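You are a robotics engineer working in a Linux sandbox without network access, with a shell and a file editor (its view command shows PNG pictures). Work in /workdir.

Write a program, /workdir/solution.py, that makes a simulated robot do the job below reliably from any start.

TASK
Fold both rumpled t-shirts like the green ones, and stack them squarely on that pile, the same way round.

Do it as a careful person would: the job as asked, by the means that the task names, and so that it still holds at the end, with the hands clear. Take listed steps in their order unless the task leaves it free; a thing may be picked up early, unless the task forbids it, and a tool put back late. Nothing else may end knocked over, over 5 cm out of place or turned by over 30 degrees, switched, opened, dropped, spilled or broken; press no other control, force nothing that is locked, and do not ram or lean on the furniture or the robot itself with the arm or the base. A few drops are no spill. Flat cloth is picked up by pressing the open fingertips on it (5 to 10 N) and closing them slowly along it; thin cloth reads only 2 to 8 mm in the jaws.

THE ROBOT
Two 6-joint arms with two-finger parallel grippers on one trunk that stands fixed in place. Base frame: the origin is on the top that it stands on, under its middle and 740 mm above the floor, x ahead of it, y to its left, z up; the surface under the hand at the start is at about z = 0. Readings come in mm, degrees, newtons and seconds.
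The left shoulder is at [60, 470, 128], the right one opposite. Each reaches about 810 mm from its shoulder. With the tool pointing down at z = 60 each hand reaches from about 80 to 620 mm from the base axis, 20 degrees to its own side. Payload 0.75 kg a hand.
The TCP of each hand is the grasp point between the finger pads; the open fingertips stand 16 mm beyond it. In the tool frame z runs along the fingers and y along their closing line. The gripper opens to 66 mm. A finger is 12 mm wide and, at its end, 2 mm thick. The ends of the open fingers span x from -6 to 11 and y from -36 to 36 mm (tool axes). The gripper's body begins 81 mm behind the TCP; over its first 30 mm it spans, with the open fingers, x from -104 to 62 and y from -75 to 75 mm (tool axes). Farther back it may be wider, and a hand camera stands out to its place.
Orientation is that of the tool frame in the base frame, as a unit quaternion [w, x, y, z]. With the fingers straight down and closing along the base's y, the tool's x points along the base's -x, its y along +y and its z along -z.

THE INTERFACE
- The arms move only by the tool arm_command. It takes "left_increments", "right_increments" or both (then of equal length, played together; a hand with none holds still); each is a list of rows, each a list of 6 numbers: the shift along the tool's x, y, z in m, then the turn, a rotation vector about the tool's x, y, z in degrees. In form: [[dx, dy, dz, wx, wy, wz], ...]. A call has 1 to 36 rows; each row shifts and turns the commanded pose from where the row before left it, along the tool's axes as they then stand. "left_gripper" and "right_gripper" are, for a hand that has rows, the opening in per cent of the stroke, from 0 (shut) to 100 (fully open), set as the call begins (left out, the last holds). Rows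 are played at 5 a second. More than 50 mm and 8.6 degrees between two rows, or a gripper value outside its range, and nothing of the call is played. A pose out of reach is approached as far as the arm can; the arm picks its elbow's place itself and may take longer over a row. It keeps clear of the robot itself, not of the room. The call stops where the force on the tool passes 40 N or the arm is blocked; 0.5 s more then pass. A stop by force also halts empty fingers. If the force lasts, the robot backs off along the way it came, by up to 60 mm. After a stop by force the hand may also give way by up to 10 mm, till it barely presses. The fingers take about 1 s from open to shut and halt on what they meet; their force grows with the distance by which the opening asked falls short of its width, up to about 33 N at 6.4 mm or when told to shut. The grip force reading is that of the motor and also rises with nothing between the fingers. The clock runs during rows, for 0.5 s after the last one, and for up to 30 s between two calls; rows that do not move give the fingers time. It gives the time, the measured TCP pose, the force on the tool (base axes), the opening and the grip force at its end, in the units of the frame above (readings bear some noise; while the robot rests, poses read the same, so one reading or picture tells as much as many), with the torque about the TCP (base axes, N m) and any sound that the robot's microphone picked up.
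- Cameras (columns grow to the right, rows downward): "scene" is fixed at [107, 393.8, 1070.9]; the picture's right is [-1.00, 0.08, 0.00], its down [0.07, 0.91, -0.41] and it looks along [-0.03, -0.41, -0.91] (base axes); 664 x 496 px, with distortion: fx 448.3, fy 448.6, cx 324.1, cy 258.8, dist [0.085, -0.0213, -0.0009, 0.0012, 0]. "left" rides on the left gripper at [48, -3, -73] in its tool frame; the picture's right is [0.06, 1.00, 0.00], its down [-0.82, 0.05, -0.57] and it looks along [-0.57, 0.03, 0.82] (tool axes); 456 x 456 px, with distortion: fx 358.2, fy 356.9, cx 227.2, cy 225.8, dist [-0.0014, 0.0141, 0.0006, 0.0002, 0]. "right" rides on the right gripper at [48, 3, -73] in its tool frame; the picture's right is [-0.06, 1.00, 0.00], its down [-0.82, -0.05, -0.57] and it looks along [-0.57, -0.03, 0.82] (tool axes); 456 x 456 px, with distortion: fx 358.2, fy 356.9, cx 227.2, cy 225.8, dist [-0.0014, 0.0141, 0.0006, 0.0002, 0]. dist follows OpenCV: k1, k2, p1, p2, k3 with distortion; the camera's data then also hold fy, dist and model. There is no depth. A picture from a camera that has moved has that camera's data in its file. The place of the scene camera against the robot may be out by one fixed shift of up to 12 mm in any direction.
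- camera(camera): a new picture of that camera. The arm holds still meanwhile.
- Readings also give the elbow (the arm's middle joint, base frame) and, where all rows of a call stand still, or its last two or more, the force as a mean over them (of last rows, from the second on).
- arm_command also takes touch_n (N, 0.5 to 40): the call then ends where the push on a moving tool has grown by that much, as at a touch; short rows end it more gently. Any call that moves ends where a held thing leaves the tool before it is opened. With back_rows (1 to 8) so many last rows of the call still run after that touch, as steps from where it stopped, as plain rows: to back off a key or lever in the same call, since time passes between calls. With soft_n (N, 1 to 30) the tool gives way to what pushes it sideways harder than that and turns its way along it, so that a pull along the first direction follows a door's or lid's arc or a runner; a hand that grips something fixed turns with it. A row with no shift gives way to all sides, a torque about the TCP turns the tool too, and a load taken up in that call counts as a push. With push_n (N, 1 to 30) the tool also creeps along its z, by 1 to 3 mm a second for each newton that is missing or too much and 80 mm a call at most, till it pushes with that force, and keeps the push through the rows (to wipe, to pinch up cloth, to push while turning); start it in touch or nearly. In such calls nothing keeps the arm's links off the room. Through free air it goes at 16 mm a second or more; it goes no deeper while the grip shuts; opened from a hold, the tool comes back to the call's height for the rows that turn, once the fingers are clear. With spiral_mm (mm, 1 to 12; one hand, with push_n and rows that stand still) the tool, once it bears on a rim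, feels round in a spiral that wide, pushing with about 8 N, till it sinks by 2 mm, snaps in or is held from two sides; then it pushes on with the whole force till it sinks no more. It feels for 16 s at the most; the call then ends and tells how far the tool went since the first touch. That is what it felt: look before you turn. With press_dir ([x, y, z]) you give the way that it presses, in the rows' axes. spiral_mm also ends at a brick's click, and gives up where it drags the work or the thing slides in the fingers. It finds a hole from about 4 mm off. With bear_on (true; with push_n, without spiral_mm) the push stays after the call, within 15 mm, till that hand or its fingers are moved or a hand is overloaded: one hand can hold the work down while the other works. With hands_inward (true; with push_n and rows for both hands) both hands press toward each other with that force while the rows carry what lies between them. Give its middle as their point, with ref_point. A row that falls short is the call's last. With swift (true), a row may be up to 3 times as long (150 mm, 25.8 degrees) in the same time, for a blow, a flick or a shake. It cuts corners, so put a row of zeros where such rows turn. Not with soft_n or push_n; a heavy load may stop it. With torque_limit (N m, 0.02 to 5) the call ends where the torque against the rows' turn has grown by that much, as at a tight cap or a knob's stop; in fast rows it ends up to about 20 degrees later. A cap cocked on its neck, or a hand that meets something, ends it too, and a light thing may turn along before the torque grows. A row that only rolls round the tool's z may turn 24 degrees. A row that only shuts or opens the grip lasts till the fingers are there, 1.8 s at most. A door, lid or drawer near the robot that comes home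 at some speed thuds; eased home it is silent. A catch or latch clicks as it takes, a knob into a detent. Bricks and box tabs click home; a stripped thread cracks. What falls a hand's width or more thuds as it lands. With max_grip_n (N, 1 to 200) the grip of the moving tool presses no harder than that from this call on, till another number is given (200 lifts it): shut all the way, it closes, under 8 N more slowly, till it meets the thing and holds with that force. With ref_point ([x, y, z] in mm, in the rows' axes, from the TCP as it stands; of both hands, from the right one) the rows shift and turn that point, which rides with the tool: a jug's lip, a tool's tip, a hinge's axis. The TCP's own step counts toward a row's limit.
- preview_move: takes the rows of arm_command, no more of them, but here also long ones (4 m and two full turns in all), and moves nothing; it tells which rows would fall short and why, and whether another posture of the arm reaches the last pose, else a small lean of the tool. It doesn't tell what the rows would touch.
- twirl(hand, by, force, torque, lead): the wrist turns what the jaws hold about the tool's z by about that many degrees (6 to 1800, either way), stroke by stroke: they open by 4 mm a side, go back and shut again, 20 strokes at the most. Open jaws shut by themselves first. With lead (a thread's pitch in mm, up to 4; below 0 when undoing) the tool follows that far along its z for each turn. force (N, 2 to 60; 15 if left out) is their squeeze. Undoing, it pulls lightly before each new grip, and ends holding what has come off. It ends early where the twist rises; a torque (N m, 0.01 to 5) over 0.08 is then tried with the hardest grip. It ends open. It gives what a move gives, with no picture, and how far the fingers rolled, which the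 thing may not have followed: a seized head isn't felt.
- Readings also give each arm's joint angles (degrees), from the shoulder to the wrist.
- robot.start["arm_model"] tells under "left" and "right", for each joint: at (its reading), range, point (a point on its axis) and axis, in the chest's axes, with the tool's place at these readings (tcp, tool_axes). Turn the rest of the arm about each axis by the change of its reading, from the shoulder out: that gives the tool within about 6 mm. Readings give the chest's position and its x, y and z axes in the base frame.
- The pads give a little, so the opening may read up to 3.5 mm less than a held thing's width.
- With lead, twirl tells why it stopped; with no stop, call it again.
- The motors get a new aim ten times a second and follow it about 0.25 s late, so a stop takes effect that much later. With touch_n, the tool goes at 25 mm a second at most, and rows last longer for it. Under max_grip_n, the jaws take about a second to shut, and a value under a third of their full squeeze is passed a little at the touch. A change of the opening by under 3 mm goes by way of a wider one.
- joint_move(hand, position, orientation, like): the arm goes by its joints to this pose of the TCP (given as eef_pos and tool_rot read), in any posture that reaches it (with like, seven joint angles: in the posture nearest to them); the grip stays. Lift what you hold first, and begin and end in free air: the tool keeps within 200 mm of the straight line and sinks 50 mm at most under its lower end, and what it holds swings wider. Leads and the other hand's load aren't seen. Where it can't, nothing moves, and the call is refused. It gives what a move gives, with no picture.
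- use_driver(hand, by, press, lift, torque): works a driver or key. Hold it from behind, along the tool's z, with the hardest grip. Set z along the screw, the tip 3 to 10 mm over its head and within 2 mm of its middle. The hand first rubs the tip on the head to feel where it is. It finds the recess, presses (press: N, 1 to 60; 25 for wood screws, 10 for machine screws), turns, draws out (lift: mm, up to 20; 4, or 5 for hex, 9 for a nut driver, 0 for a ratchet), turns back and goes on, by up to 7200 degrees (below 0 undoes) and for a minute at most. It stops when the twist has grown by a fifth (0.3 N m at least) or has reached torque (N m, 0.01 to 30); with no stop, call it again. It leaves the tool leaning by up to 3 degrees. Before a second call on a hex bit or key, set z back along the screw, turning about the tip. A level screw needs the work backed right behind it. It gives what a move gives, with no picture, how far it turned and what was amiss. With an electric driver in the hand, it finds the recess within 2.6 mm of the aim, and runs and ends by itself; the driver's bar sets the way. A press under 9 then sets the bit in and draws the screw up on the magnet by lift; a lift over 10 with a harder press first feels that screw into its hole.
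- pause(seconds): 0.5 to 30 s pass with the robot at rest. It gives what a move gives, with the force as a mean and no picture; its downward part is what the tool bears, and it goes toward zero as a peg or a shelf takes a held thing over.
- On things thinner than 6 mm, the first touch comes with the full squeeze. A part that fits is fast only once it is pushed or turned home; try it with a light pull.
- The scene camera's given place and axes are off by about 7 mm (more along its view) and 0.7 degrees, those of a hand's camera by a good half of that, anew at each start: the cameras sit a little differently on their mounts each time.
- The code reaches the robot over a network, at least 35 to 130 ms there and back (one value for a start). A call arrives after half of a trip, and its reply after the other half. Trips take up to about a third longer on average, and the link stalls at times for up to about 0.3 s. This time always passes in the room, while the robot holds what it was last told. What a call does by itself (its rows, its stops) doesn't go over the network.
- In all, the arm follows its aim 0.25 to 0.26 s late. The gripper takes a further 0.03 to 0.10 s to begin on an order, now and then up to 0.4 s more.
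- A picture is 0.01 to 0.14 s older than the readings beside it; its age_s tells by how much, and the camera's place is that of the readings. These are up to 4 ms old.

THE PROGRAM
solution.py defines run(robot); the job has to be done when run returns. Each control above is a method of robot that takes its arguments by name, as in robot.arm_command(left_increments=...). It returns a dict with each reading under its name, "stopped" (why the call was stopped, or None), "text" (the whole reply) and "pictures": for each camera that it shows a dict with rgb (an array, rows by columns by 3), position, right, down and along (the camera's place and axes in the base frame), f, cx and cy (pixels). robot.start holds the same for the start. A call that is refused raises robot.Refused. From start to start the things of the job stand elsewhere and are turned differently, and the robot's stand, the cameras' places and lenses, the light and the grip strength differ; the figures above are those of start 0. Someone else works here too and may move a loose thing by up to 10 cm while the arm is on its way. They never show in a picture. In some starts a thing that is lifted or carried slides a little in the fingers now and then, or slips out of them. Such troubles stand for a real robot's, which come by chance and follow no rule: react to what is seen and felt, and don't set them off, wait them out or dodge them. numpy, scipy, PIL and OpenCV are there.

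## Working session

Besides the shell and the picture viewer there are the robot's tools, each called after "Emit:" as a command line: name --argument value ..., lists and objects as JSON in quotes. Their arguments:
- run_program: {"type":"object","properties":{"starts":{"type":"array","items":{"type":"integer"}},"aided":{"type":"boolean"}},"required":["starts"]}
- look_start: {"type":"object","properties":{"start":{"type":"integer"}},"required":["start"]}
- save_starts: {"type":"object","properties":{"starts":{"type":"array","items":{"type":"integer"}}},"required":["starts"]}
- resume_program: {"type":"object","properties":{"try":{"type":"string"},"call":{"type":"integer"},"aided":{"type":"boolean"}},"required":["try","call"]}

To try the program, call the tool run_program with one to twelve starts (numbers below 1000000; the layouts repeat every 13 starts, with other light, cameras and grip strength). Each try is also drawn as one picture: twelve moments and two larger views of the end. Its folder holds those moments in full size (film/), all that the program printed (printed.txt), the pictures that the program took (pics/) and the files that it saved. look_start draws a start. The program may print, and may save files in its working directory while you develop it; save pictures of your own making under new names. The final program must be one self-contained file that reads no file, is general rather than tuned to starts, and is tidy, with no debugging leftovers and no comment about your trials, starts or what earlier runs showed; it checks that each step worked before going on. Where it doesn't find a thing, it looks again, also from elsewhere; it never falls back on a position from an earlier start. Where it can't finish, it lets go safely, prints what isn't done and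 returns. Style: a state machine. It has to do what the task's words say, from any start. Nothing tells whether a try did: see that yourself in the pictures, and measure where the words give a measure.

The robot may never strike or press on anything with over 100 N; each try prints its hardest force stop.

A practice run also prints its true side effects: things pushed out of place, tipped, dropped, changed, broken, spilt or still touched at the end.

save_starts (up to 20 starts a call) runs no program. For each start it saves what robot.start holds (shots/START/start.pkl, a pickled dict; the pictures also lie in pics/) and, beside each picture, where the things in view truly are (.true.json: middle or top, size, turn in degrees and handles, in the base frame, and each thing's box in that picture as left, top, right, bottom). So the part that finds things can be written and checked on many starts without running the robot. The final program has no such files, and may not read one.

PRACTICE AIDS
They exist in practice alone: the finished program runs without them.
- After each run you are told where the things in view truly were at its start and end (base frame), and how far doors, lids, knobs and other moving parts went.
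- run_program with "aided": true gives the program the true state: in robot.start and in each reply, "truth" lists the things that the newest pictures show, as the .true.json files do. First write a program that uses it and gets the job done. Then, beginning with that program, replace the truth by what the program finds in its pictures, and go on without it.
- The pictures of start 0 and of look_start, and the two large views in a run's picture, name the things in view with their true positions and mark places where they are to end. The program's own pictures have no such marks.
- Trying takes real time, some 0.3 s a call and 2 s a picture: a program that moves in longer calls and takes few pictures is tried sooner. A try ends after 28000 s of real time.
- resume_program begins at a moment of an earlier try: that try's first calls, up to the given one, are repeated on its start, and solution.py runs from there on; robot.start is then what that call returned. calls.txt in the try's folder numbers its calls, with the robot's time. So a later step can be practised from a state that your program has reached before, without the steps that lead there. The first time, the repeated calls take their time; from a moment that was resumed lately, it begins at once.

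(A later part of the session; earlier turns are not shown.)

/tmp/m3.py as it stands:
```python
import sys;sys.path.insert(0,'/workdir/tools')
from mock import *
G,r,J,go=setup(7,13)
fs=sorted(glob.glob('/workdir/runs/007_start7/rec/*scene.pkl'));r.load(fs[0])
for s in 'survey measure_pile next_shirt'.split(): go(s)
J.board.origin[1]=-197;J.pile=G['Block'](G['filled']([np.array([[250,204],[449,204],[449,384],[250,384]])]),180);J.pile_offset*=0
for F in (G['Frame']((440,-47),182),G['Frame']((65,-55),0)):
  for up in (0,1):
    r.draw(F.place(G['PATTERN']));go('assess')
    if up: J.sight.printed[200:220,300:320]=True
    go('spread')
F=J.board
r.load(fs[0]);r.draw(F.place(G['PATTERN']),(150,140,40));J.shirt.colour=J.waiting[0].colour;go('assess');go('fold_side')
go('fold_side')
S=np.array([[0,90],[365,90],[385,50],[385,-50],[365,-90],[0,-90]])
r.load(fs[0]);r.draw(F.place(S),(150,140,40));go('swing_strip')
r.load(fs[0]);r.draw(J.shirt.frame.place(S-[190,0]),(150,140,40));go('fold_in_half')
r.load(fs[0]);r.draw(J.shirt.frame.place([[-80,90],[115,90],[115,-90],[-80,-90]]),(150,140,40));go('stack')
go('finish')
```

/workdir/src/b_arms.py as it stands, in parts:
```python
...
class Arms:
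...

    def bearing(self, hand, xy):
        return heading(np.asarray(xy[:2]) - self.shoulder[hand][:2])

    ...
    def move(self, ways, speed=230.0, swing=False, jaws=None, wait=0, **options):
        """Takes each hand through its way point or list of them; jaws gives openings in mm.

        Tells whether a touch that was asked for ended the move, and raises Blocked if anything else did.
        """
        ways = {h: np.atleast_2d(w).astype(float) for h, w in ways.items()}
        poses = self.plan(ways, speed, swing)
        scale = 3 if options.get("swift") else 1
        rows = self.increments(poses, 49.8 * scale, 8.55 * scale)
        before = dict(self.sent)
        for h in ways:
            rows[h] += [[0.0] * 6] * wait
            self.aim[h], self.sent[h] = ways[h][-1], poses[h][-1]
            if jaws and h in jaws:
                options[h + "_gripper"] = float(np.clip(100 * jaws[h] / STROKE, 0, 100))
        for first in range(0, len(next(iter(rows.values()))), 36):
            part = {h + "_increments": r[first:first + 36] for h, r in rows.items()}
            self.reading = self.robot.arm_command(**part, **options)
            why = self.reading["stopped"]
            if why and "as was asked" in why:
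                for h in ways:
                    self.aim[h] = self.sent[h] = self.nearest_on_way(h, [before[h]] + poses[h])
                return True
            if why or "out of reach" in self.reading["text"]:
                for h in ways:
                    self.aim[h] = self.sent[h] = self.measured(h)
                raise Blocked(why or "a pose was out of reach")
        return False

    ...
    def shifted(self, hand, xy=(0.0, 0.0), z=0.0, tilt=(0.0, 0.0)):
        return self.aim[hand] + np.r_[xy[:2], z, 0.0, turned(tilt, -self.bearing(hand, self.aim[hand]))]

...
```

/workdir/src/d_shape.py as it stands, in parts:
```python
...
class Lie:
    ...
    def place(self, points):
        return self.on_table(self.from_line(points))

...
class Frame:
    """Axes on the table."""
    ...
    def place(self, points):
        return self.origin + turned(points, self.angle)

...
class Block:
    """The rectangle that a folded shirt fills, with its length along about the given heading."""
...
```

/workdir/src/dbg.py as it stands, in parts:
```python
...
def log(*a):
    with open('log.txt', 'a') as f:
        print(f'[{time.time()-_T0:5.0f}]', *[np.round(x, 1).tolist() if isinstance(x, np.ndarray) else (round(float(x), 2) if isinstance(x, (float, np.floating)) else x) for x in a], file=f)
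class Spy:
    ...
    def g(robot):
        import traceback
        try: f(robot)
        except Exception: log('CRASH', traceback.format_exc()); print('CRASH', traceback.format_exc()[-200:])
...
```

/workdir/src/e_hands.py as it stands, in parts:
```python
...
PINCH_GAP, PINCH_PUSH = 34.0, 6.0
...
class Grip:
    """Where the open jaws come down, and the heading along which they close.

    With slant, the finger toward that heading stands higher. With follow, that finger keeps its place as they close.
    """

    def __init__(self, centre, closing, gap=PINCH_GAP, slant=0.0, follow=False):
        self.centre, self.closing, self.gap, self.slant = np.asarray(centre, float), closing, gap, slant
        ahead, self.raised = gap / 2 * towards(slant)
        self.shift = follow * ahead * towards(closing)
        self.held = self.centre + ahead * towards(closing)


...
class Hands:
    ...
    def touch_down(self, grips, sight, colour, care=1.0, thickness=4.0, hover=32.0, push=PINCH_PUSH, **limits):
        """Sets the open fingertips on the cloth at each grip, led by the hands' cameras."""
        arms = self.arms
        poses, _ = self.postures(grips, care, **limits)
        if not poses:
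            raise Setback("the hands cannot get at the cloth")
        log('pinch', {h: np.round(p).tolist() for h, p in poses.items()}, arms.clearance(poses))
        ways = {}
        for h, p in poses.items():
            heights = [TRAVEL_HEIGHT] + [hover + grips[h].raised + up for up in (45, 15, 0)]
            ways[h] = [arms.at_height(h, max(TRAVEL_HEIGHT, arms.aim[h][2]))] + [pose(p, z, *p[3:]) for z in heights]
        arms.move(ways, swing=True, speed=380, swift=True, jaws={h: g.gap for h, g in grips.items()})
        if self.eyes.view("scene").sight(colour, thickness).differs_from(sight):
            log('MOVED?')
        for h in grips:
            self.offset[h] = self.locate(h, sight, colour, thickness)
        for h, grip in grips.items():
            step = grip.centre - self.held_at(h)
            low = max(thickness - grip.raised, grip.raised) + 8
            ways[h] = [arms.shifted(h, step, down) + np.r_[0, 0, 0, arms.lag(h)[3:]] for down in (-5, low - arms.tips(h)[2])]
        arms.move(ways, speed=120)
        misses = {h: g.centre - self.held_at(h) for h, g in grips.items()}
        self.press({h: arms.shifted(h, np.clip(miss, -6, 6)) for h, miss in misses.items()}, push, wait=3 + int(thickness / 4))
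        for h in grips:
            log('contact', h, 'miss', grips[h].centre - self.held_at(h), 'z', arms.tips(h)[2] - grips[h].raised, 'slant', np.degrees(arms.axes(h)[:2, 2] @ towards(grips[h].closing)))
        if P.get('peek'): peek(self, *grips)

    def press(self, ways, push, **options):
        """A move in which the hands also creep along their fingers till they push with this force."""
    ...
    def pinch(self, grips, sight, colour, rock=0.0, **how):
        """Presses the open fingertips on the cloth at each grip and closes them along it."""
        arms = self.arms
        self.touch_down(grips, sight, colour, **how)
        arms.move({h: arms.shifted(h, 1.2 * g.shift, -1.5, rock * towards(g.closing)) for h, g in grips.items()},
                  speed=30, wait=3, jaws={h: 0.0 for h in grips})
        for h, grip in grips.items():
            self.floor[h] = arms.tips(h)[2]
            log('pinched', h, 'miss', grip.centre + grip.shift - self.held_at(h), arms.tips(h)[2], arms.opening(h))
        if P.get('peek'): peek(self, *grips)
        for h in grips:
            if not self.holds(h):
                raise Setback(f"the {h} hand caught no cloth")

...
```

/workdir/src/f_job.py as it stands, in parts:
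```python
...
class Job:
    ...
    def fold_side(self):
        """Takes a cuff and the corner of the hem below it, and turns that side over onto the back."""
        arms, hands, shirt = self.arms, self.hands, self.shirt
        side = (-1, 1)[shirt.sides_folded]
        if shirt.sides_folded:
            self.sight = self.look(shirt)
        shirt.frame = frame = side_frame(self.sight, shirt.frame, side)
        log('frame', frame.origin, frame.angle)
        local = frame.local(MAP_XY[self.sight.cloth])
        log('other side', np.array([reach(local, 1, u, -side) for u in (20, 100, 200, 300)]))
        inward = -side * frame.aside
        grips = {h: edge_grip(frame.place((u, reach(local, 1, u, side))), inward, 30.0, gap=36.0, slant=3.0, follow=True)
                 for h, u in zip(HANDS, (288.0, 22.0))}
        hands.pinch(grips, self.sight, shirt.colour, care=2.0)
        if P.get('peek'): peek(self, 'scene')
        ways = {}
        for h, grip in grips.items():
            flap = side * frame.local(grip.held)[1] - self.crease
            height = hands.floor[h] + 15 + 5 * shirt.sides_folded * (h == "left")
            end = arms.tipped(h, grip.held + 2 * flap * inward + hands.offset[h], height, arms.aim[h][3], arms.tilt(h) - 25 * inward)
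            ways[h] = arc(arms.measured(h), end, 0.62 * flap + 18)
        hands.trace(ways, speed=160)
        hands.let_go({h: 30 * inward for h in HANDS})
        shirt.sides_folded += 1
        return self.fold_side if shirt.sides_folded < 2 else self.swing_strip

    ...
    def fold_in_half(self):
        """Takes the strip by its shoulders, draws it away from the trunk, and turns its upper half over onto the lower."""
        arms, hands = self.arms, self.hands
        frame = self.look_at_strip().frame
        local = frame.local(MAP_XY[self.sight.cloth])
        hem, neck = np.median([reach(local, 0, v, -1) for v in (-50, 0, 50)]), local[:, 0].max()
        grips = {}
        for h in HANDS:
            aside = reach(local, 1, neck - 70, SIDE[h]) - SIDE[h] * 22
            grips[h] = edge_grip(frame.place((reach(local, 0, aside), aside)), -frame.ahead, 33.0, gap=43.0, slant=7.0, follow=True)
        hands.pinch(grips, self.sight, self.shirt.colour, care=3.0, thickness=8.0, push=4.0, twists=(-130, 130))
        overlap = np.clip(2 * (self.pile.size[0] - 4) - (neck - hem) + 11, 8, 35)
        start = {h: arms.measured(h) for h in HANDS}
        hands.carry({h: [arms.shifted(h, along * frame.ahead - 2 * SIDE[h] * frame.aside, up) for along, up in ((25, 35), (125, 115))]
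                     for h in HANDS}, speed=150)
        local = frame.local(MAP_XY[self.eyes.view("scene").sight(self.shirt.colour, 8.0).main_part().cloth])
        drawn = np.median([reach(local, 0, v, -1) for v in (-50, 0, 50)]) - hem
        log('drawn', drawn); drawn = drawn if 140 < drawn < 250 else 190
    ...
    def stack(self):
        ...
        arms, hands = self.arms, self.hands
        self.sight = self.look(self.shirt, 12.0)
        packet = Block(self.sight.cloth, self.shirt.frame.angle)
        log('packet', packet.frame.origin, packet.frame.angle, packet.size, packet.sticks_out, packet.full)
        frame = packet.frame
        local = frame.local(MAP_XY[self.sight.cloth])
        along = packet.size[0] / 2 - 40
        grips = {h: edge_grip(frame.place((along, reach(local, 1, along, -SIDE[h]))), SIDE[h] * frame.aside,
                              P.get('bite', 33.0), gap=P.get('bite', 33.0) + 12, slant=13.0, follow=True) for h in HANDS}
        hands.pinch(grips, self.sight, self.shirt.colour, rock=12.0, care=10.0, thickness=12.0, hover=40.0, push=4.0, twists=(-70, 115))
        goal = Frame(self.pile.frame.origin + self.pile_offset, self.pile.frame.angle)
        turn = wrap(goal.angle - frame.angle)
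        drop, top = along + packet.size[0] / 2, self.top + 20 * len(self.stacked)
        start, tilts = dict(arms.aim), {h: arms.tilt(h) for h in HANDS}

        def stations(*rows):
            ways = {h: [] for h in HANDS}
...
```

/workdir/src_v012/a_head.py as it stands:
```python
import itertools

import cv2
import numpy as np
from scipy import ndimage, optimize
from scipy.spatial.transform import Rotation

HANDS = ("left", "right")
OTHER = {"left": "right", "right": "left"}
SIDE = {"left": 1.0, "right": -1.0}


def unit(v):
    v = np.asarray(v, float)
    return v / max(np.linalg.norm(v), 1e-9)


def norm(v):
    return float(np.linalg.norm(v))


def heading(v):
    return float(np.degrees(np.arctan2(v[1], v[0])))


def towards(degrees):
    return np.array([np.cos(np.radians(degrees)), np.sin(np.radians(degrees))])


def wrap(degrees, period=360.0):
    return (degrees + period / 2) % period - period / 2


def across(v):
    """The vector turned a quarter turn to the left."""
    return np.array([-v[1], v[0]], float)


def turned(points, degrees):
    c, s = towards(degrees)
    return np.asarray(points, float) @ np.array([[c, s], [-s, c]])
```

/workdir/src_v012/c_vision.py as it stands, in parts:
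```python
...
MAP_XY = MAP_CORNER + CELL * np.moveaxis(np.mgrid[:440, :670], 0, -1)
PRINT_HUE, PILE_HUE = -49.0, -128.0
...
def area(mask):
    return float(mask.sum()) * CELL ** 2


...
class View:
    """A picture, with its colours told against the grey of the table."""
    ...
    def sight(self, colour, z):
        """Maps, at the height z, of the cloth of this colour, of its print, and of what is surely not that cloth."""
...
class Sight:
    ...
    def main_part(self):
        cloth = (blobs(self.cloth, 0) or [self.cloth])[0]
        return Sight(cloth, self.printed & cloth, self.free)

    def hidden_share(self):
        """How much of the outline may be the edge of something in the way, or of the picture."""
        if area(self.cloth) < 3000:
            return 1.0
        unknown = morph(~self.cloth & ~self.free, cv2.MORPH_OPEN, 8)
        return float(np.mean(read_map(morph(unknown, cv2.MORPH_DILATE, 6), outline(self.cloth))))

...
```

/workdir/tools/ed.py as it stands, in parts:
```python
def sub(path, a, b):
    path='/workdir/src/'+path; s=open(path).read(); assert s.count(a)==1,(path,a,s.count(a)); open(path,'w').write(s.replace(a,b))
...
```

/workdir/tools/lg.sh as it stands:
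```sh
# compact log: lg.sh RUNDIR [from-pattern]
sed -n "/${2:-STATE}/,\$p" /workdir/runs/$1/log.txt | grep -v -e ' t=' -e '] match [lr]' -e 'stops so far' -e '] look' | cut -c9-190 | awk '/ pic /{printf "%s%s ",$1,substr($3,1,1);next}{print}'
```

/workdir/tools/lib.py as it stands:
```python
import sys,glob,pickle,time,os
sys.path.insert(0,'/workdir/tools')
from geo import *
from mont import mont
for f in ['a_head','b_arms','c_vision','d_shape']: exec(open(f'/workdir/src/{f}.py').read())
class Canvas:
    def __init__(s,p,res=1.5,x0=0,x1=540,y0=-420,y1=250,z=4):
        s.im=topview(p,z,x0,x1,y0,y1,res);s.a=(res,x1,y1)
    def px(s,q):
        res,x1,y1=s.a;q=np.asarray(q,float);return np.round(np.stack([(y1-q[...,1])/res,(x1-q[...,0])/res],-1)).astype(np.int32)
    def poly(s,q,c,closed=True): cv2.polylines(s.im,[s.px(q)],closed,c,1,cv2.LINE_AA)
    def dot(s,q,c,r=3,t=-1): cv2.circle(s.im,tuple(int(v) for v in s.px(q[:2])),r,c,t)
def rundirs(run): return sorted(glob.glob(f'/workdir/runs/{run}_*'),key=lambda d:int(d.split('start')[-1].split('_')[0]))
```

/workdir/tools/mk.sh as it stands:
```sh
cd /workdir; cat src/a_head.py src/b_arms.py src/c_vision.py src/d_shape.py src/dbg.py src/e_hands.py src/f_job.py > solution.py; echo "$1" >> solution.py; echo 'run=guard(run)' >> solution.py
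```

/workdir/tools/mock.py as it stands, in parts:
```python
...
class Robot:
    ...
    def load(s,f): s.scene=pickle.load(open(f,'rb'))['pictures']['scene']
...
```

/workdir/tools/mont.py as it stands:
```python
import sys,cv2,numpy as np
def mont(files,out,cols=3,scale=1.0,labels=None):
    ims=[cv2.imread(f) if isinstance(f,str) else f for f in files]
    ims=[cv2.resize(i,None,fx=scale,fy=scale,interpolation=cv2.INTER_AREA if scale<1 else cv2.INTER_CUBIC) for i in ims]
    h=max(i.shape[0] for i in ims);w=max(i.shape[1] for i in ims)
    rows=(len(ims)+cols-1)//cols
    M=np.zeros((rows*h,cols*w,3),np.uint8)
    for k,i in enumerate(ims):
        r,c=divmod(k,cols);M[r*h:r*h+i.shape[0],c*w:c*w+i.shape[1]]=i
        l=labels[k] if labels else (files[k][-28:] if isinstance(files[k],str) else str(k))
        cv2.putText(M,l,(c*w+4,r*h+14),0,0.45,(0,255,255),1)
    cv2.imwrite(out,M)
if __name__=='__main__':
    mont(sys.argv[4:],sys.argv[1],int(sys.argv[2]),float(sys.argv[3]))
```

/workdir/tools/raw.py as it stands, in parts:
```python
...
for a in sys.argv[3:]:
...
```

```bash
cd /workdir && cp -r src src_v014 && cat > /tmp/e.py <<'E'
exec(open('/workdir/tools/ed.py').read())
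sub('a_head.py','import itertools\n','import itertools\nimport re\n')
sub('b_arms.py','''            if why or "out of reach" in self.reading["text"]:
''','''            shortfalls = re.findall(r"short by ([\\d.]+) mm and ([\\d.]+) degrees", self.reading["text"])
            if why or any(float(amount) > 20 for shortfall in shortfalls for amount in shortfall):
''')
sub('e_hands.py','''    With slant, the finger toward that heading stands higher. With follow, that finger keeps its place as they close.
''','''    With slant, the finger toward that heading stands higher. With follow at 1, that finger keeps its place as they close.
''')
sub('e_hands.py','gap=PINCH_GAP, slant=0.0, follow=False):\n        self','gap=PINCH_GAP, slant=0.0, follow=0.0):\n        self')
sub('e_hands.py','slant=0.0, follow=False):','slant=0.0, follow=0.0):')
sub('e_hands.py','''        arms.move({h: arms.shifted(h, 1.2 * g.shift, -1.5, rock * towards(g.closing)) for h, g in grips.items()},
''','''        ease = {h: np.clip((arms.push(h) - 15) / 3, -1.5, 3) for h in grips}
        arms.move({h: arms.shifted(h, g.shift, ease[h], rock * towards(g.closing)) for h, g in grips.items()},
''')
sub('e_hands.py','''        for h in grips:
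            log('contact\'''','''        light = [h for h in grips if arms.push(h) < 3]
        if light:
            self.press({h: arms.aim[h] for h in light}, push, wait=2)
        for h in grips:
            log('contact\'''')
sub('b_arms.py','''    def bearing(self''','''    def push(self, hand):
        return self.reading[hand + "_contact_force"][2]

    def bearing(self''')
sub('f_job.py','slant=3.0, follow=True','slant=3.0, follow=1.2')
sub('f_job.py','slant=7.0, follow=True','slant=7.0, follow=1.0')
sub('f_job.py','slant=13.0, follow=True','slant=13.0, follow=0.7')
E
python /tmp/e.py; sh tools/mk.sh "LIMIT=1;MAXCLOCK=300;P=dict(peeks=dict(stack=1),stop=('assess',));RESUME='/workdir/runs/014_start30/rec/state_154.gz'"; python /tmp/m3.py | tail -8; ls runs/014_start30/rec | grep state; sh tools/lg.sh 014_start30 | grep -e pile -e packet
```

```text
spread -> assess sim 25 cpu 1.5
assess -> fold_side sim 4 cpu 0.5
fold_side -> fold_side sim 18 cpu 0.9
fold_side -> swing_strip sim 20 cpu 1.3
swing_strip -> fold_in_half sim 15 cpu 1.1
fold_in_half -> stack sim 23 cpu 1.3
stack -> check_stack sim 30 cpu 1.2
finish -> None sim 1 cpu 0.1
state_000.gz
state_002.gz
state_012.gz
state_023.gz
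state_025.gz
state_026.gz
state_058.gz
state_060.gz
state_082.gz
state_084.gz
state_100.gz
state_118.gz
state_128.gz
state_154.gz
state_174.gz
state_176.gz
state_208.gz
state_210.gz
state_225.gz
state_227.gz
state_249.gz
#2s STATE measure_pile
#4l #12l pile [355.6, 279.2] 177.47 [187.9, 172.2] top 35.56 off [-3.3, 12.2] chest [-17.3, -3.5]
#156s packet [286.0, -98.9] -163.56 [183.8, 169.2] 3.28 0.99
```

```bash
cd /workdir && sh tools/mk.sh "LIMIT=1;MAXCLOCK=400;P=dict(peeks=dict(stack=1),stop=('assess',));RESUME='/workdir/runs/014_start%d/rec/state_%d.gz'%(START,{30:154,34:171,25:179,32:177}.get(START,0))"
```

```text
(no output)
```

Emit:
resume_program --try "014_start30" --call 154 --aided true

```text
start 30: the program ran to its end; ended at 235 s after 39 calls; force stops 0; side effects: none; picture: runs/015_start30/film.png
truly, at the start (base frame, mm): yellow t-shirt middle [330.0, -370.0, 22.0], its own corners (two of the hem, then the upper outer ends) [[353.0, -340.0, 6.0], [375.0, -343.0, 2.0], [292.0, -329.0, 3.0], [415.0, -389.0, 1.0]], the middle of its top edge [296.0, -402.0, 4.0], 25% lying open; blue t-shirt middle [41.0, 238.0, 22.0], its own corners (two of the hem, then the upper outer ends) [[127.0, 253.0, 2.0], [38.0, 322.0, 1.0], [-19.0, 302.0, 1.0], [149.0, 183.0, 1.0]], the middle of its top edge [-20.0, 234.0, 2.0], 25% lying open; folded green t-shirt middle [350.0, 294.0, 30.0], turned 91.0 degrees; folded green t-shirt middle [344.0, 288.0, 10.0], turned 89.0 degrees; red plug middle [292.0, -699.0, 7.0], turned 0.0 degrees; grey plug middle [433.0, -706.0, 6.0], turned 0.0 degrees; blue plug middle [386.0, -731.0, 7.0], turned 0.0 degrees; black plug middle [339.0, -741.0, 6.0], turned 0.0 degrees
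truly, at the end (base frame, mm): yellow t-shirt middle [351.0, -447.0, 20.0], its own corners (two of the hem, then the upper outer ends) [[367.0, -417.0, 9.0], [385.0, -417.0, 2.0], [304.0, -392.0, 3.0], [435.0, -451.0, 1.0]], the middle of its top edge [314.0, -481.0, 4.0], 25% lying open; blue t-shirt middle [356.0, 283.0, 56.0], its own corners (two of the hem, then the upper outer ends) [[270.0, 258.0, 53.0], [264.0, 317.0, 53.0], [368.0, 278.0, 45.0], [382.0, 247.0, 50.0]], the middle of its top edge [266.0, 278.0, 57.0], 25% lying open; folded green t-shirt middle [348.0, 293.0, 30.0], turned 92.0 degrees; folded green t-shirt middle [342.0, 287.0, 10.0], turned 89.0 degrees; grey plug middle [433.0, -706.0, 6.0], turned 0.0 degrees; red plug middle [292.0, -699.0, 7.0], turned 0.0 degrees; blue plug middle [386.0, -731.0, 7.0], turned 0.0 degrees; black plug middle [339.0, -741.0, 6.0], turned 0.0 degrees
```

```bash
cd /workdir; sh tools/lg.sh 015_start30
```

```text
STATE stack
   resync left [2.3, -2.1, 1.7, 0.1, -0.2, -0.2]
   resync right [2.0, -3.1, 4.0, -0.7, -1.0, -0.2]
#156s packet [286.0, -98.8] -163.62 [183.7, 169.1] 3.28 0.99
pinch {'left': [210.0, -40.0, 22.0, 16.0, 13.0, -0.0], 'right': [247.0, -173.0, 22.0, 16.0, 9.0, 10.0]} 17.67
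#158s MOVED?
#159l #160r contact left miss [-0.4, 1.3] z -0.25 slant 12.76
contact right miss [-1.1, -1.7] z 3.25 slant 13.14
#163l #164r pinched left miss [-1.7, 6.9] 5.88 6.2
pinched right miss [-2.3, -5.1] 9.99 6.2
#166l #167r #169s #170l #171r       text: right hand out of reach, approached as far as the arm can: row 15 (row 15: the arm can't take that pose from this posture; short by 5.0 mm and 4.0 degrees)
   traced {'left': [6, 9, -12, -1, -2, 0], 'right': [-1, 13, 7, -2, -58, -1]}
#173s #174l #175r       text: right hand out of reach, approached as far as the arm can: row 2 (row 2: the arm can't take that pose from this posture; short by 6.0 mm and 0.0 degrees)
   traced {'left': [-6, 4, -19, 0, 0, 0], 'right': [-9, 10, -14, 0, -56, 0]}
   traced {'left': [0, -1, -1, 0, 0, 0], 'right': [5, 16, 19, 1, -37, 2]}
#178s    traced {'left': [1, 0, -1, 0, 0, 0], 'right': [-2, 21, -4, 0, -30, -1]}
   traced {'left': [-1, 0, -3, 0, -1, 0], 'right': [1, 26, -4, 0, -27, 0]}
   traced {'left': [0, 1, 0, 0, 0, 0], 'right': [1, 28, -7, 0, -27, 0]}
#182s #183l #184r    traced {'left': [1, 2, 4, 0, 1, 0], 'right': [0, 26, -6, 0, 10, 0]}
   traced {'left': [0, -1, 2, 0, 0, 0], 'right': [1, 26, -5, 0, 10, 0]}
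   resync right [-14.2, 2.7, -42.0, 0.7, 4.3, 5.0]
STATE check_stack
#191l stacked [-0.1, 6.6] -0.41 [179.2, 177.2] 7.17 0.98
STATE next_shirt
STATE finish
   resync left [1.3, 13.3, -15.5, -1.3, 0.6, -0.3]
   resync right [-2.4, 2.0, -1.1, -0.2, -0.0, 0.3]
#193s 
```

```bash
cd /workdir && C=340,260,70 R=190 python tools/raw.py 4 450 015_30:173,178,182,183,184,191,193 014_30:4; grep ' t=' runs/015_start30/log.txt | tail -26 | cut -c9-150
```

```text
   #168 t=213.0 l n=9 p=[289.8, -31.4, 205.9] F=[-1.3, 0.8, -1.0] o=5.8 ff=26.7  
   #168 t=213.0 r n=9 p=[320.3, -140.6, 218.5] F=[-2.0, -2.2, -1.5] o=5.8 ff=27.0  
   #172 t=217.2 l n=18 p=[413.9, 336.9, 223.9] F=[-0.2, 0.3, -0.7] o=5.8 ff=27.3  
   #172 t=217.2 r n=18 p=[406.2, 217.8, 194.1] F=[0.8, 0.6, 0.9] o=5.5 ff=26.9  
   #176 t=218.6 l n=3 p=[404.4, 342.6, 187.7] F=[2.3, -0.6, 0.8] o=5.8 ff=27.0  
   #176 t=218.6 r n=3 p=[392.9, 221.5, 172.3] F=[1.8, 0.7, 0.1] o=5.5 ff=26.8  
   #177 t=221.0 l n=4 p=[348.8, 349.7, 133.9] F=[3.5, -0.4, -0.1] o=5.8 ff=26.7  
   #177 t=221.0 r n=4 p=[330.0, 219.6, 107.2] F=[2.0, 4.3, -2.3] o=5.5 ff=27.1  
   #179 t=222.3 l n=3 p=[311.8, 350.5, 98.2] F=[1.9, -0.5, -0.7] o=5.8 ff=27.3  
   #179 t=222.3 r n=3 p=[302.9, 217.3, 96.1] F=[0.6, 1.3, -2.2] o=5.5 ff=27.3  
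   #180 t=223.3 l n=2 p=[305.8, 351.2, 78.5] F=[-0.1, -0.3, 1.9] o=5.8 ff=27.5  
   #180 t=223.3 r n=2 p=[292.8, 212.8, 75.5] F=[3.5, 8.3, -1.5] o=5.5 ff=27.3  
   #181 t=224.1 l n=1 p=[305.2, 350.2, 68.2] F=[0.4, 0.1, 1.8] o=5.8 ff=27.5  
   #181 t=224.1 r n=1 p=[292.7, 211.1, 70.9] F=[2.9, 9.2, 0.6] o=5.8 ff=26.6  
   #185 t=225.5 l n=1 p=[305.0, 350.3, 67.7] F=[0.1, -0.3, 1.3] o=25.8 ff=0.1 left_gripper=39 right_gripper=39 
   #185 t=225.5 r n=1 p=[291.7, 210.7, 70.7] F=[1.6, 6.2, -0.7] o=25.5 ff=0.1 left_gripper=39 right_gripper=39 
   #186 t=226.7 l n=3 p=[304.6, 366.2, 64.3] F=[3.7, -0.2, -2.0] o=25.8 ff=0.2  
   #186 t=226.7 r n=3 p=[292.5, 169.6, 79.3] F=[4.2, 7.1, -0.6] o=25.8 ff=0.0  
   #187 t=227.5 l n=1 p=[305.7, 385.8, 66.8] F=[3.2, 0.6, -0.7] o=25.8 ff=0.0  
   #187 t=227.5 r n=1 p=[290.7, 151.8, 77.4] F=[3.9, 6.5, -1.1] o=25.8 ff=0.1  
   #188 t=228.5 l n=2 p=[303.2, 394.5, 133.5] F=[-0.1, -1.1, -1.7] o=25.8 ff=0.0  
   #188 t=228.5 r n=2 p=[294.2, 155.8, 143.3] F=[0.8, 0.7, -1.4] o=25.8 ff=0.1  
   #189 t=231.3 r n=11 p=[397.5, -469.5, 369.3] F=[0.2, 0.5, -1.8] o=25.8 ff=0.1 swift=True 
   #190 t=233.1 l n=6 p=[342.1, 274.4, 335.4] F=[-2.4, 2.3, -2.7] o=65.8 ff=0.1 left_gripper=100 
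   #192 t=235.1 l n=6 p=[381.0, 456.6, 231.5] F=[3.7, -0.6, 1.0] o=65.8 ff=0.1 swift=True 
   #192 t=235.1 r n=6 p=[384.5, -471.9, 217.1] F=[4.1, 0.0, 0.3] o=25.8 ff=0.0 swift=True 
```

View /workdir/pics/m1.png

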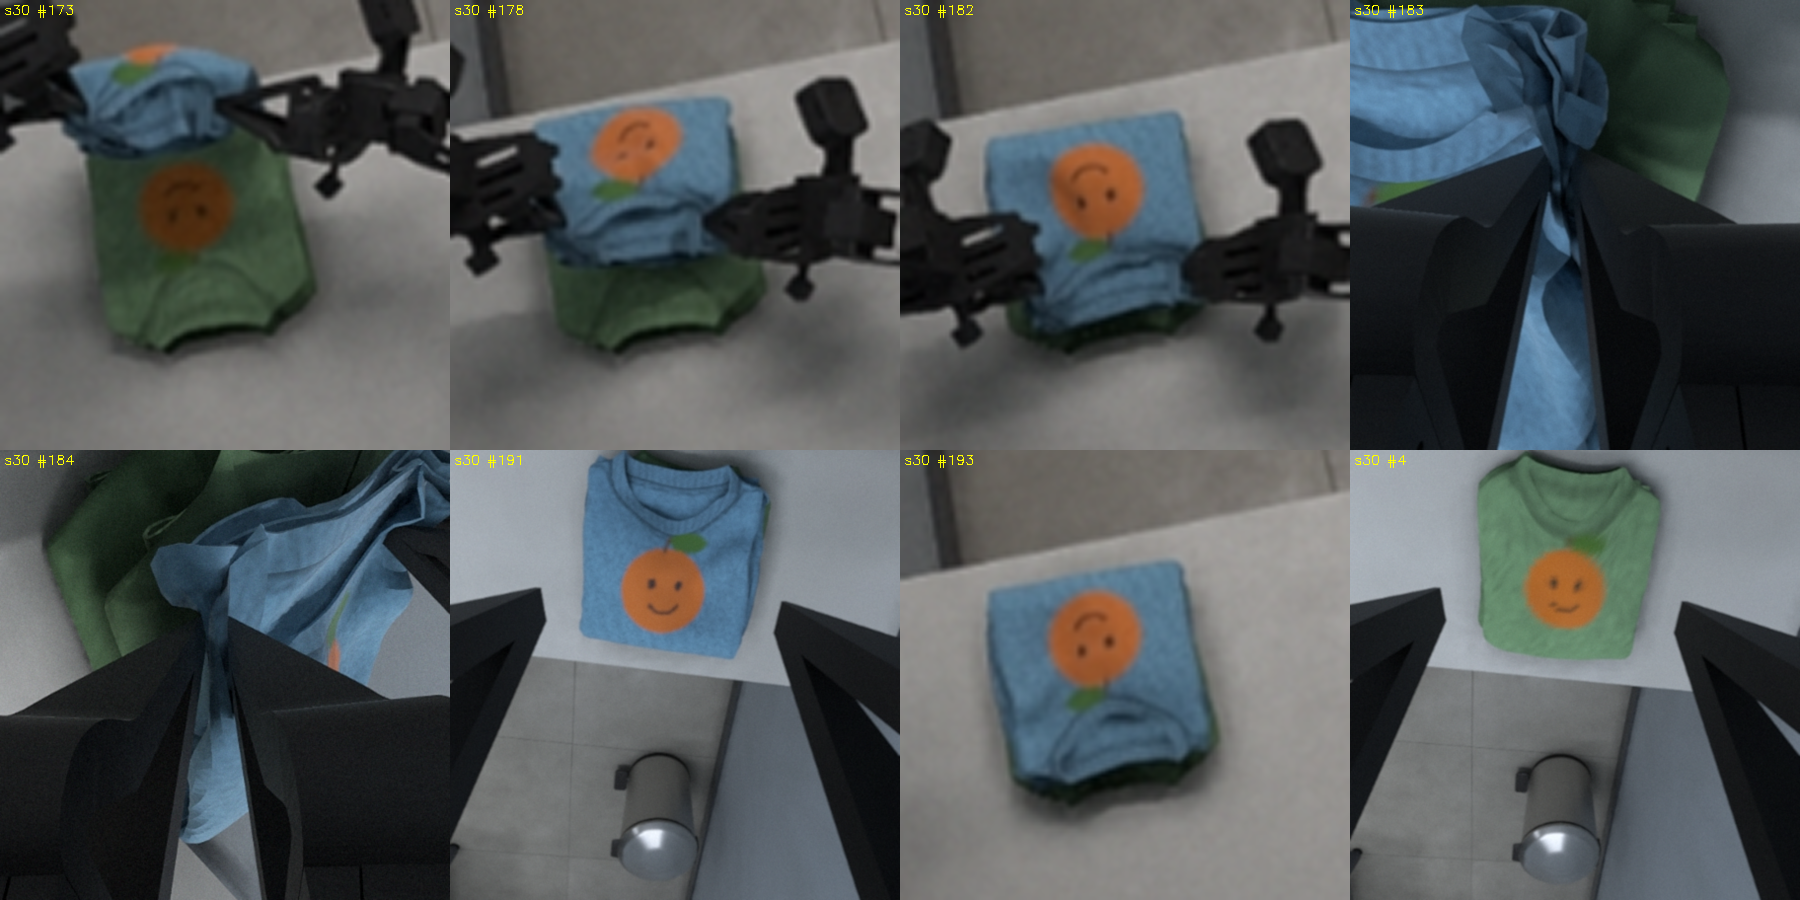

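View /workdir/runs/015_start30/film.png

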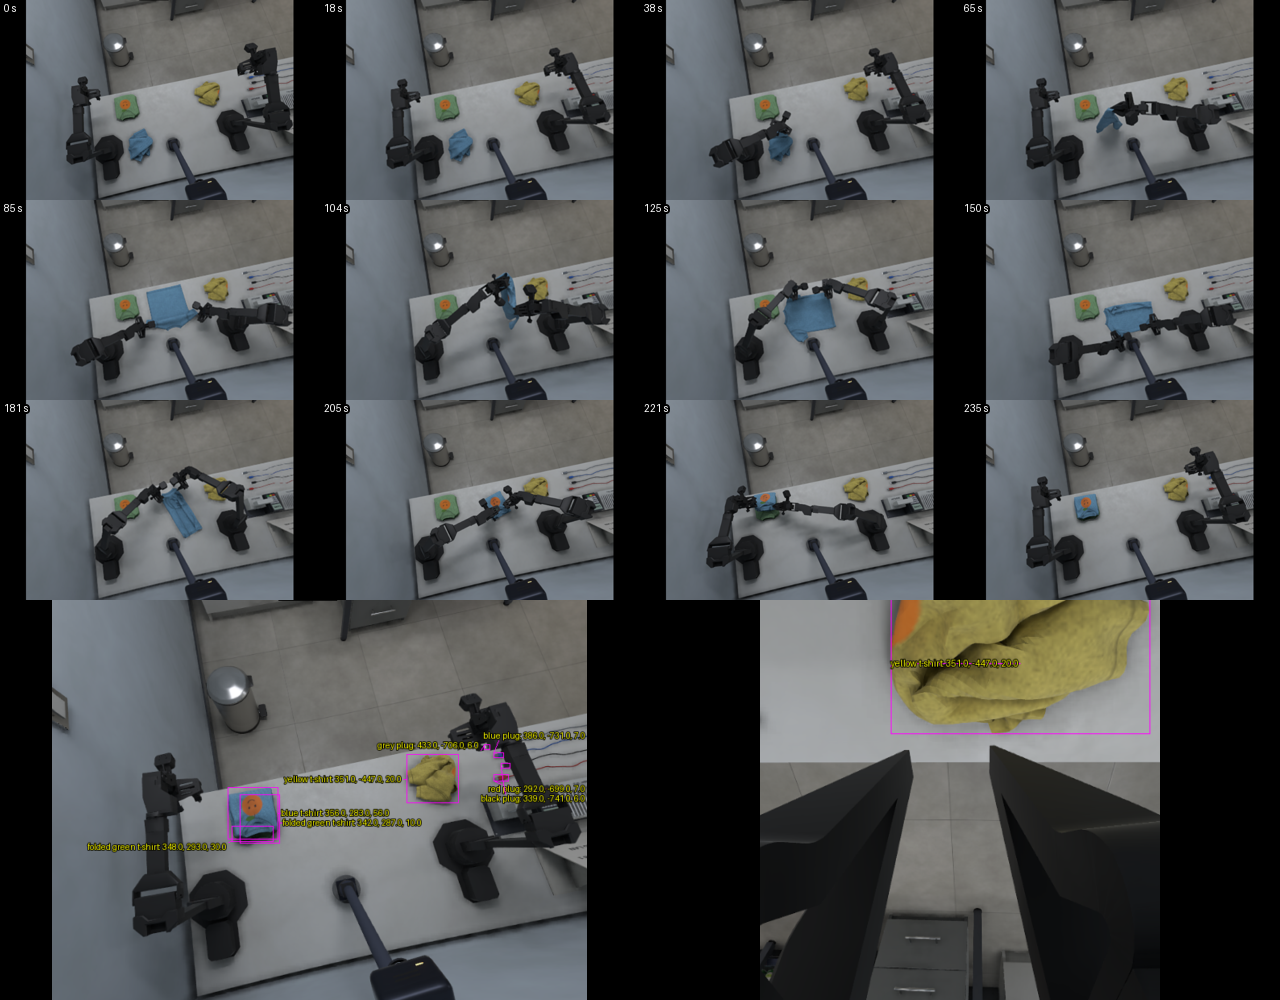

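```bash
cd /workdir && cat > /tmp/p1.py <<'E'
exec(open('/workdir/tools/lib.py').read())
import re
r=pickle.load(open('runs/015_start30/rec/193_scene.pkl','rb'))
for t in r['truth']:
    if 'shirt' in t['name']: print(t)
for d in rundirs('014'):
    L=open(d+'/log.txt').read()
    m=re.search(r'pile (\[.*?\]) (\S+) (\[.*?\]) top (\S+) off (\[.*?\]) chest (\[.*?\])',L);o,a,s,top,off,ch=[np.array(eval(x)) for x in m.groups()]
    f=sorted(glob.glob(d+'/rec/*scene.pkl'))[0];v=View(pickle.load(open(f,'rb'))['pictures']['scene'])
    S=v.sight(0.3*towards(PILE_HUE),41.).main_part();pr=MAP_XY[ndimage.binary_fill_holes(S.printed)].mean(0)
    S2=v.sight(0.3*towards(PILE_HUE),30.).main_part();B=Block(S2.cloth,180)
    hand=Frame(o+off,a).place(ch)
    ms=[(np.array(eval(x)),np.array(eval(y))) for x,y in re.findall(r'match left (\[.*?\]) guess \[.*?\] got (\[.*?\])',L)]
    ms.sort(key=lambda q:norm(q[0]-o))
    print(d[-2:],'scene print',pr.round(),int(area(S.printed)),'block',B.frame.origin.round(),B.size.round(),round(B.frame.angle),'hid %.2f'%S2.hidden_share(),'| hand print',hand.round(),'diff',(hand-pr).round(),'ch',ch,a,s,[(q[0].round().tolist(),q[1].round().tolist()) for q in ms[:2]])
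E
python /tmp/p1.py
```

```text
{'name': 'yellow t-shirt', 'centre': [351.0, -447.0, 20.0], 'corners': [[399.0, -348.0, 10.0], [287.0, -356.0, 6.0], [247.0, -485.0, 3.0], [423.0, -526.0, 6.0]], 'top_z': 55.0, 'own_corners': [[367.0, -417.0, 9.0], [385.0, -417.0, 2.0], [304.0, -392.0, 3.0], [435.0, -451.0, 1.0]], 'lies_open': 0.25, 'neck': [314.0, -481.0, 4.0]}
{'name': 'blue t-shirt', 'centre': [356.0, 283.0, 56.0], 'corners': [[430.0, 204.0, 59.0], [436.0, 366.0, 49.0], [260.0, 357.0, 46.0], [263.0, 209.0, 44.0]], 'top_z': 83.0, 'own_corners': [[270.0, 258.0, 53.0], [264.0, 317.0, 53.0], [368.0, 278.0, 45.0], [382.0, 247.0, 50.0]], 'lies_open': 0.25, 'neck': [266.0, 278.0, 57.0]}
{'name': 'folded green t-shirt', 'centre': [348.0, 293.0, 30.0], 'size': [180.0, 199.0, 20.0], 'yaw': 92.0, 'tilt': 0, 'foot_top_z': [20.0, 41.0]}
{'name': 'folded green t-shirt', 'centre': [342.0, 287.0, 10.0], 'size': [180.0, 199.0, 20.0], 'yaw': 89.0, 'tilt': 0, 'foot_top_z': [-2.0, 22.0]}
24 scene print [376. 319.] 4832 block [357. 313.] [191. 180.] -179 hid 0.00 | hand print [369. 300.] diff [ -7. -19.] ch [-18.4  -2.7] 179.53 [188.4 173. ] [([410.0, 103.0], [-12.0, -25.0]), ([451.0, 92.0], [-9.0, -19.0])]
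25 scene print [383. 297.] 4848 block [364. 292.] [192. 178.] 179 hid 0.00 | hand print [366. 315.] diff [-18.  18.] ch [-16.3   0.2] -176.8 [180.7 168.2] [([472.0, 384.0], [-17.0, -16.0]), ([485.0, 261.0], [-18.0, 2.0])]
26 scene print [363. 304.] 4764 block [345. 298.] [188. 181.] -180 hid 0.14 | hand print [364. 295.] diff [ 0. -9.] ch [-18.1  -3.9] -176.46 [187.9 172.3] [([-35.0, 195.0], [-10.0, -10.0]), ([-48.0, 196.0], [-10.0, -11.0])]
27 scene print [371. 295.] 4628 block [353. 289.] [185. 177.] -180 hid 0.00 | hand print [367. 306.] diff [-5. 11.] ch [-18.7  -1.1] 179.04 [187.7 171.5] [([476.0, 412.0], [-5.0, -2.0]), ([258.0, 152.0], [1.0, 8.0])]
28 scene print [351. 298.] 4656 block [332. 292.] [189. 178.] -179 hid 0.00 | hand print [370. 300.] diff [19.  1.] ch [-16.3  -1.7] 177.83 [188. 172.] [([443.0, 77.0], [20.0, -3.0]), ([444.0, 75.0], [19.0, -1.0])]
29 scene print [350. 316.] 4728 block [332. 309.] [186. 180.] -179 hid 0.09 | hand print [367. 296.] diff [ 16. -19.] ch [-18.   -2.8] 178.89 [187.1 172.9] [([463.0, 392.0], [18.0, -21.0]), ([470.0, 397.0], [-2.0, -31.0])]
30 scene print [372. 293.] 4672 block [353. 287.] [190. 177.] -180 hid 0.00 | hand print [370. 294.] diff [-3.  1.] ch [-17.3  -3.5] 177.47 [187.9 172.2] [([510.0, 205.0], [2.0, 7.0]), ([444.0, 105.0], [-4.0, 4.0])]
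31 scene print [384. 302.] 4752 block [366. 298.] [190. 176.] -179 hid 0.00 | hand print [365. 311.] diff [-18.   8.] ch [-16.2   0.8] 179.02 [185.2 167.2] [([261.0, 161.0], [-4.0, 2.0]), ([193.0, 174.0], [-0.0, 3.0])]
32 scene print [372. 309.] 3300 block [354. 283.] [190. 106.] 168 hid 0.36 | hand print [369. 296.] diff [ -3. -13.] ch [-17.1  -2.8] -176.74 [188.  172.2] [([404.0, 221.0], [-34.0, -16.0]), ([414.0, 218.0], [-32.0, -15.0])]
33 scene print [378. 299.] 4680 block [360. 293.] [187. 177.] -180 hid 0.14 | hand print [368. 292.] diff [-10.  -7.] ch [-16.5  -3.4] -178.2 [187.  171.7] [([518.0, 192.0], [-26.0, -25.0]), ([244.0, 116.0], [-17.0, -14.0])]
34 scene print [372. 314.] 4744 block [354. 307.] [189. 182.] -180 hid 0.00 | hand print [371. 298.] diff [ -1. -16.] ch [-16.2  -1.6] 178.81 [189. 171.] [([413.0, 96.0], [-3.0, -31.0]), ([233.0, 126.0], [-5.0, -28.0])]
35 scene print [384. 289.] 4692 block [366. 282.] [188. 180.] -179 hid 0.07 | hand print [367. 292.] diff [-17.   3.] ch [-11.  -3.] -179.06 [175.2 173.3] [([301.0, 121.0], [-19.0, -4.0]), ([235.0, 125.0], [-23.0, -2.0])]
```

```bash
cd /workdir && cat > tools/tr.py <<'E'
# tr.py RUN name: how a thing's true place changed over each run
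import sys,glob,pickle,numpy as np,re
for d in sorted(glob.glob(f'/workdir/runs/{sys.argv[1]}_*')):
    st={};s=''
    for l in open(d+'/log.txt'):
        if 'STATE' in l: s=l.split()[-1]
        m=re.search(r'#(\d+) pic',l)
        if m: st[int(m.group(1))]=s
    last=None;out=[]
    for f in sorted(glob.glob(d+'/rec/[0-9]*.pkl')):
        r=pickle.load(open(f,'rb'));n=int(f.split('/')[-1][:3])
        t=[t for t in r.get('truth') or [] if t['name'].startswith(sys.argv[2])]
        if not t: continue
        t=max(t,key=lambda t:t['centre'][2]);c=np.array(t['centre'])
        if last is None or np.linalg.norm(c-last)>3: out.append(f"#{n}{st.get(n,'')} {c.astype(int).tolist()} {t.get('yaw','')}");last=c
    print(d[-2:],' | '.join(out[:int(sys.argv[3]) if len(sys.argv)>3 else 9]))
E
python tools/tr.py 014 folded; python tools/tr.py 014 yellow 4;  python tools/tr.py 014 blue 3; python -c "
import pickle
for s,n in ((30,156),(34,173),(25,181),(32,179),(27,204),(33,200),(29,192)):
    r=pickle.load(open(f'runs/014_start{s}/rec/{n:03d}_scene.pkl','rb'))
    print([ (t['centre'],t['corners'],t['top_z']) for t in r['truth'] if t['name'].startswith('blue')])
"
```

```text
24 #0 [350, 294, 30] 91.0
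25 #0 [350, 294, 30] 91.0 | #208unfurl [345, 294, 30] 95.0 | #211assess [333, 283, 30] 95.0
26 #0 [350, 294, 30] 91.0
27 #0 [350, 294, 30] 91.0
28 #0 [350, 294, 30] 91.0
29 #0 [350, 294, 30] 91.0 | #219unfurl [345, 294, 30] 95.0
30 #0 [350, 294, 30] 91.0
31 #0 [350, 294, 30] 91.0 | #86assess [349, 315, 30] 92.0
32 #0 [350, 294, 30] 91.0 | #107assess [348, 297, 30] 91.0 | #210unfurl [301, 330, 30] 94.0 | #228unfurl [295, 336, 30] 98.0
33 #0 [350, 294, 30] 91.0
34 #0 [350, 294, 30] 91.0
35 #0 [350, 294, 30] 91.0
24 #0 [297, -391, 22]  | #27make_room [348, -484, 20] 
25 #0 [340, -459, 22] 
26 #0 [265, -373, 22]  | #24make_room [352, -461, 20] 
27 #0 [287, -356, 22]  | #27make_room [348, -443, 20]  | #38make_room [367, -483, 19] 
28 #0 [377, -374, 22]  | #27make_room [373, -453, 20] 
29 #0 [385, -447, 22] 
30 #0 [330, -370, 22]  | #25make_room [351, -447, 20] 
31 #0 [312, -364, 22]  | #27make_room [339, -456, 21] 
32 #0 [303, -458, 22] 
33 #0 [319, -372, 22]  | #24make_room [351, -466, 20] 
34 #0 [277, -397, 22]  | #25make_room [343, -476, 20] 
35 #0 [324, -480, 22] 
24 #0 [40, 232, 22]  | #36unfurl [36, 233, 22]  | #48unfurl [198, 112, 33] 
25 #0 [26, 257, 22]  | #26unfurl [204, 75, 25]  | #37unfurl [302, -111, 27] 
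26 #0 [33, 242, 22]  | #42unfurl [29, 243, 22] 
27 #0 [74, 215, 22]  | #49unfurl [214, 67, 28]  | #60unfurl [271, -92, 26] 
28 #0 [82, 243, 22]  | #37unfurl [190, 128, 35]  | #48unfurl [267, -151, 38] 
29 #0 [88, 241, 22]  | #26unfurl [194, 125, 35]  | #37unfurl [319, -145, 33] 
30 #0 [41, 238, 22]  | #35unfurl [215, 58, 25]  | #46unfurl [279, -94, 30] 
31 #0 [85, 235, 22]  | #37unfurl [208, 60, 25]  | #48unfurl [280, -85, 27] 
32 #0 [86, 204, 22]  | #24unfurl [222, 58, 30]  | #35unfurl [249, -90, 29] 
33 #0 [73, 216, 22]  | #34unfurl [222, 72, 25]  | #45unfurl [288, -164, 37] 
34 #0 [83, 235, 22]  | #35unfurl [197, 146, 37]  | #46unfurl [292, -109, 26] 
35 #0 [92, 243, 22]  | #23unfurl [219, 59, 25]  | #34unfurl [292, -106, 30] Traceback (most recent call last):
  File "<string>", line 5, in <module>
    print([ (t['centre'],t['corners'],t['top_z']) for t in r['truth'] if t['name'].startswith('blue')])
                         ~^^^^^^^^^^^
KeyError: 'corners'
```

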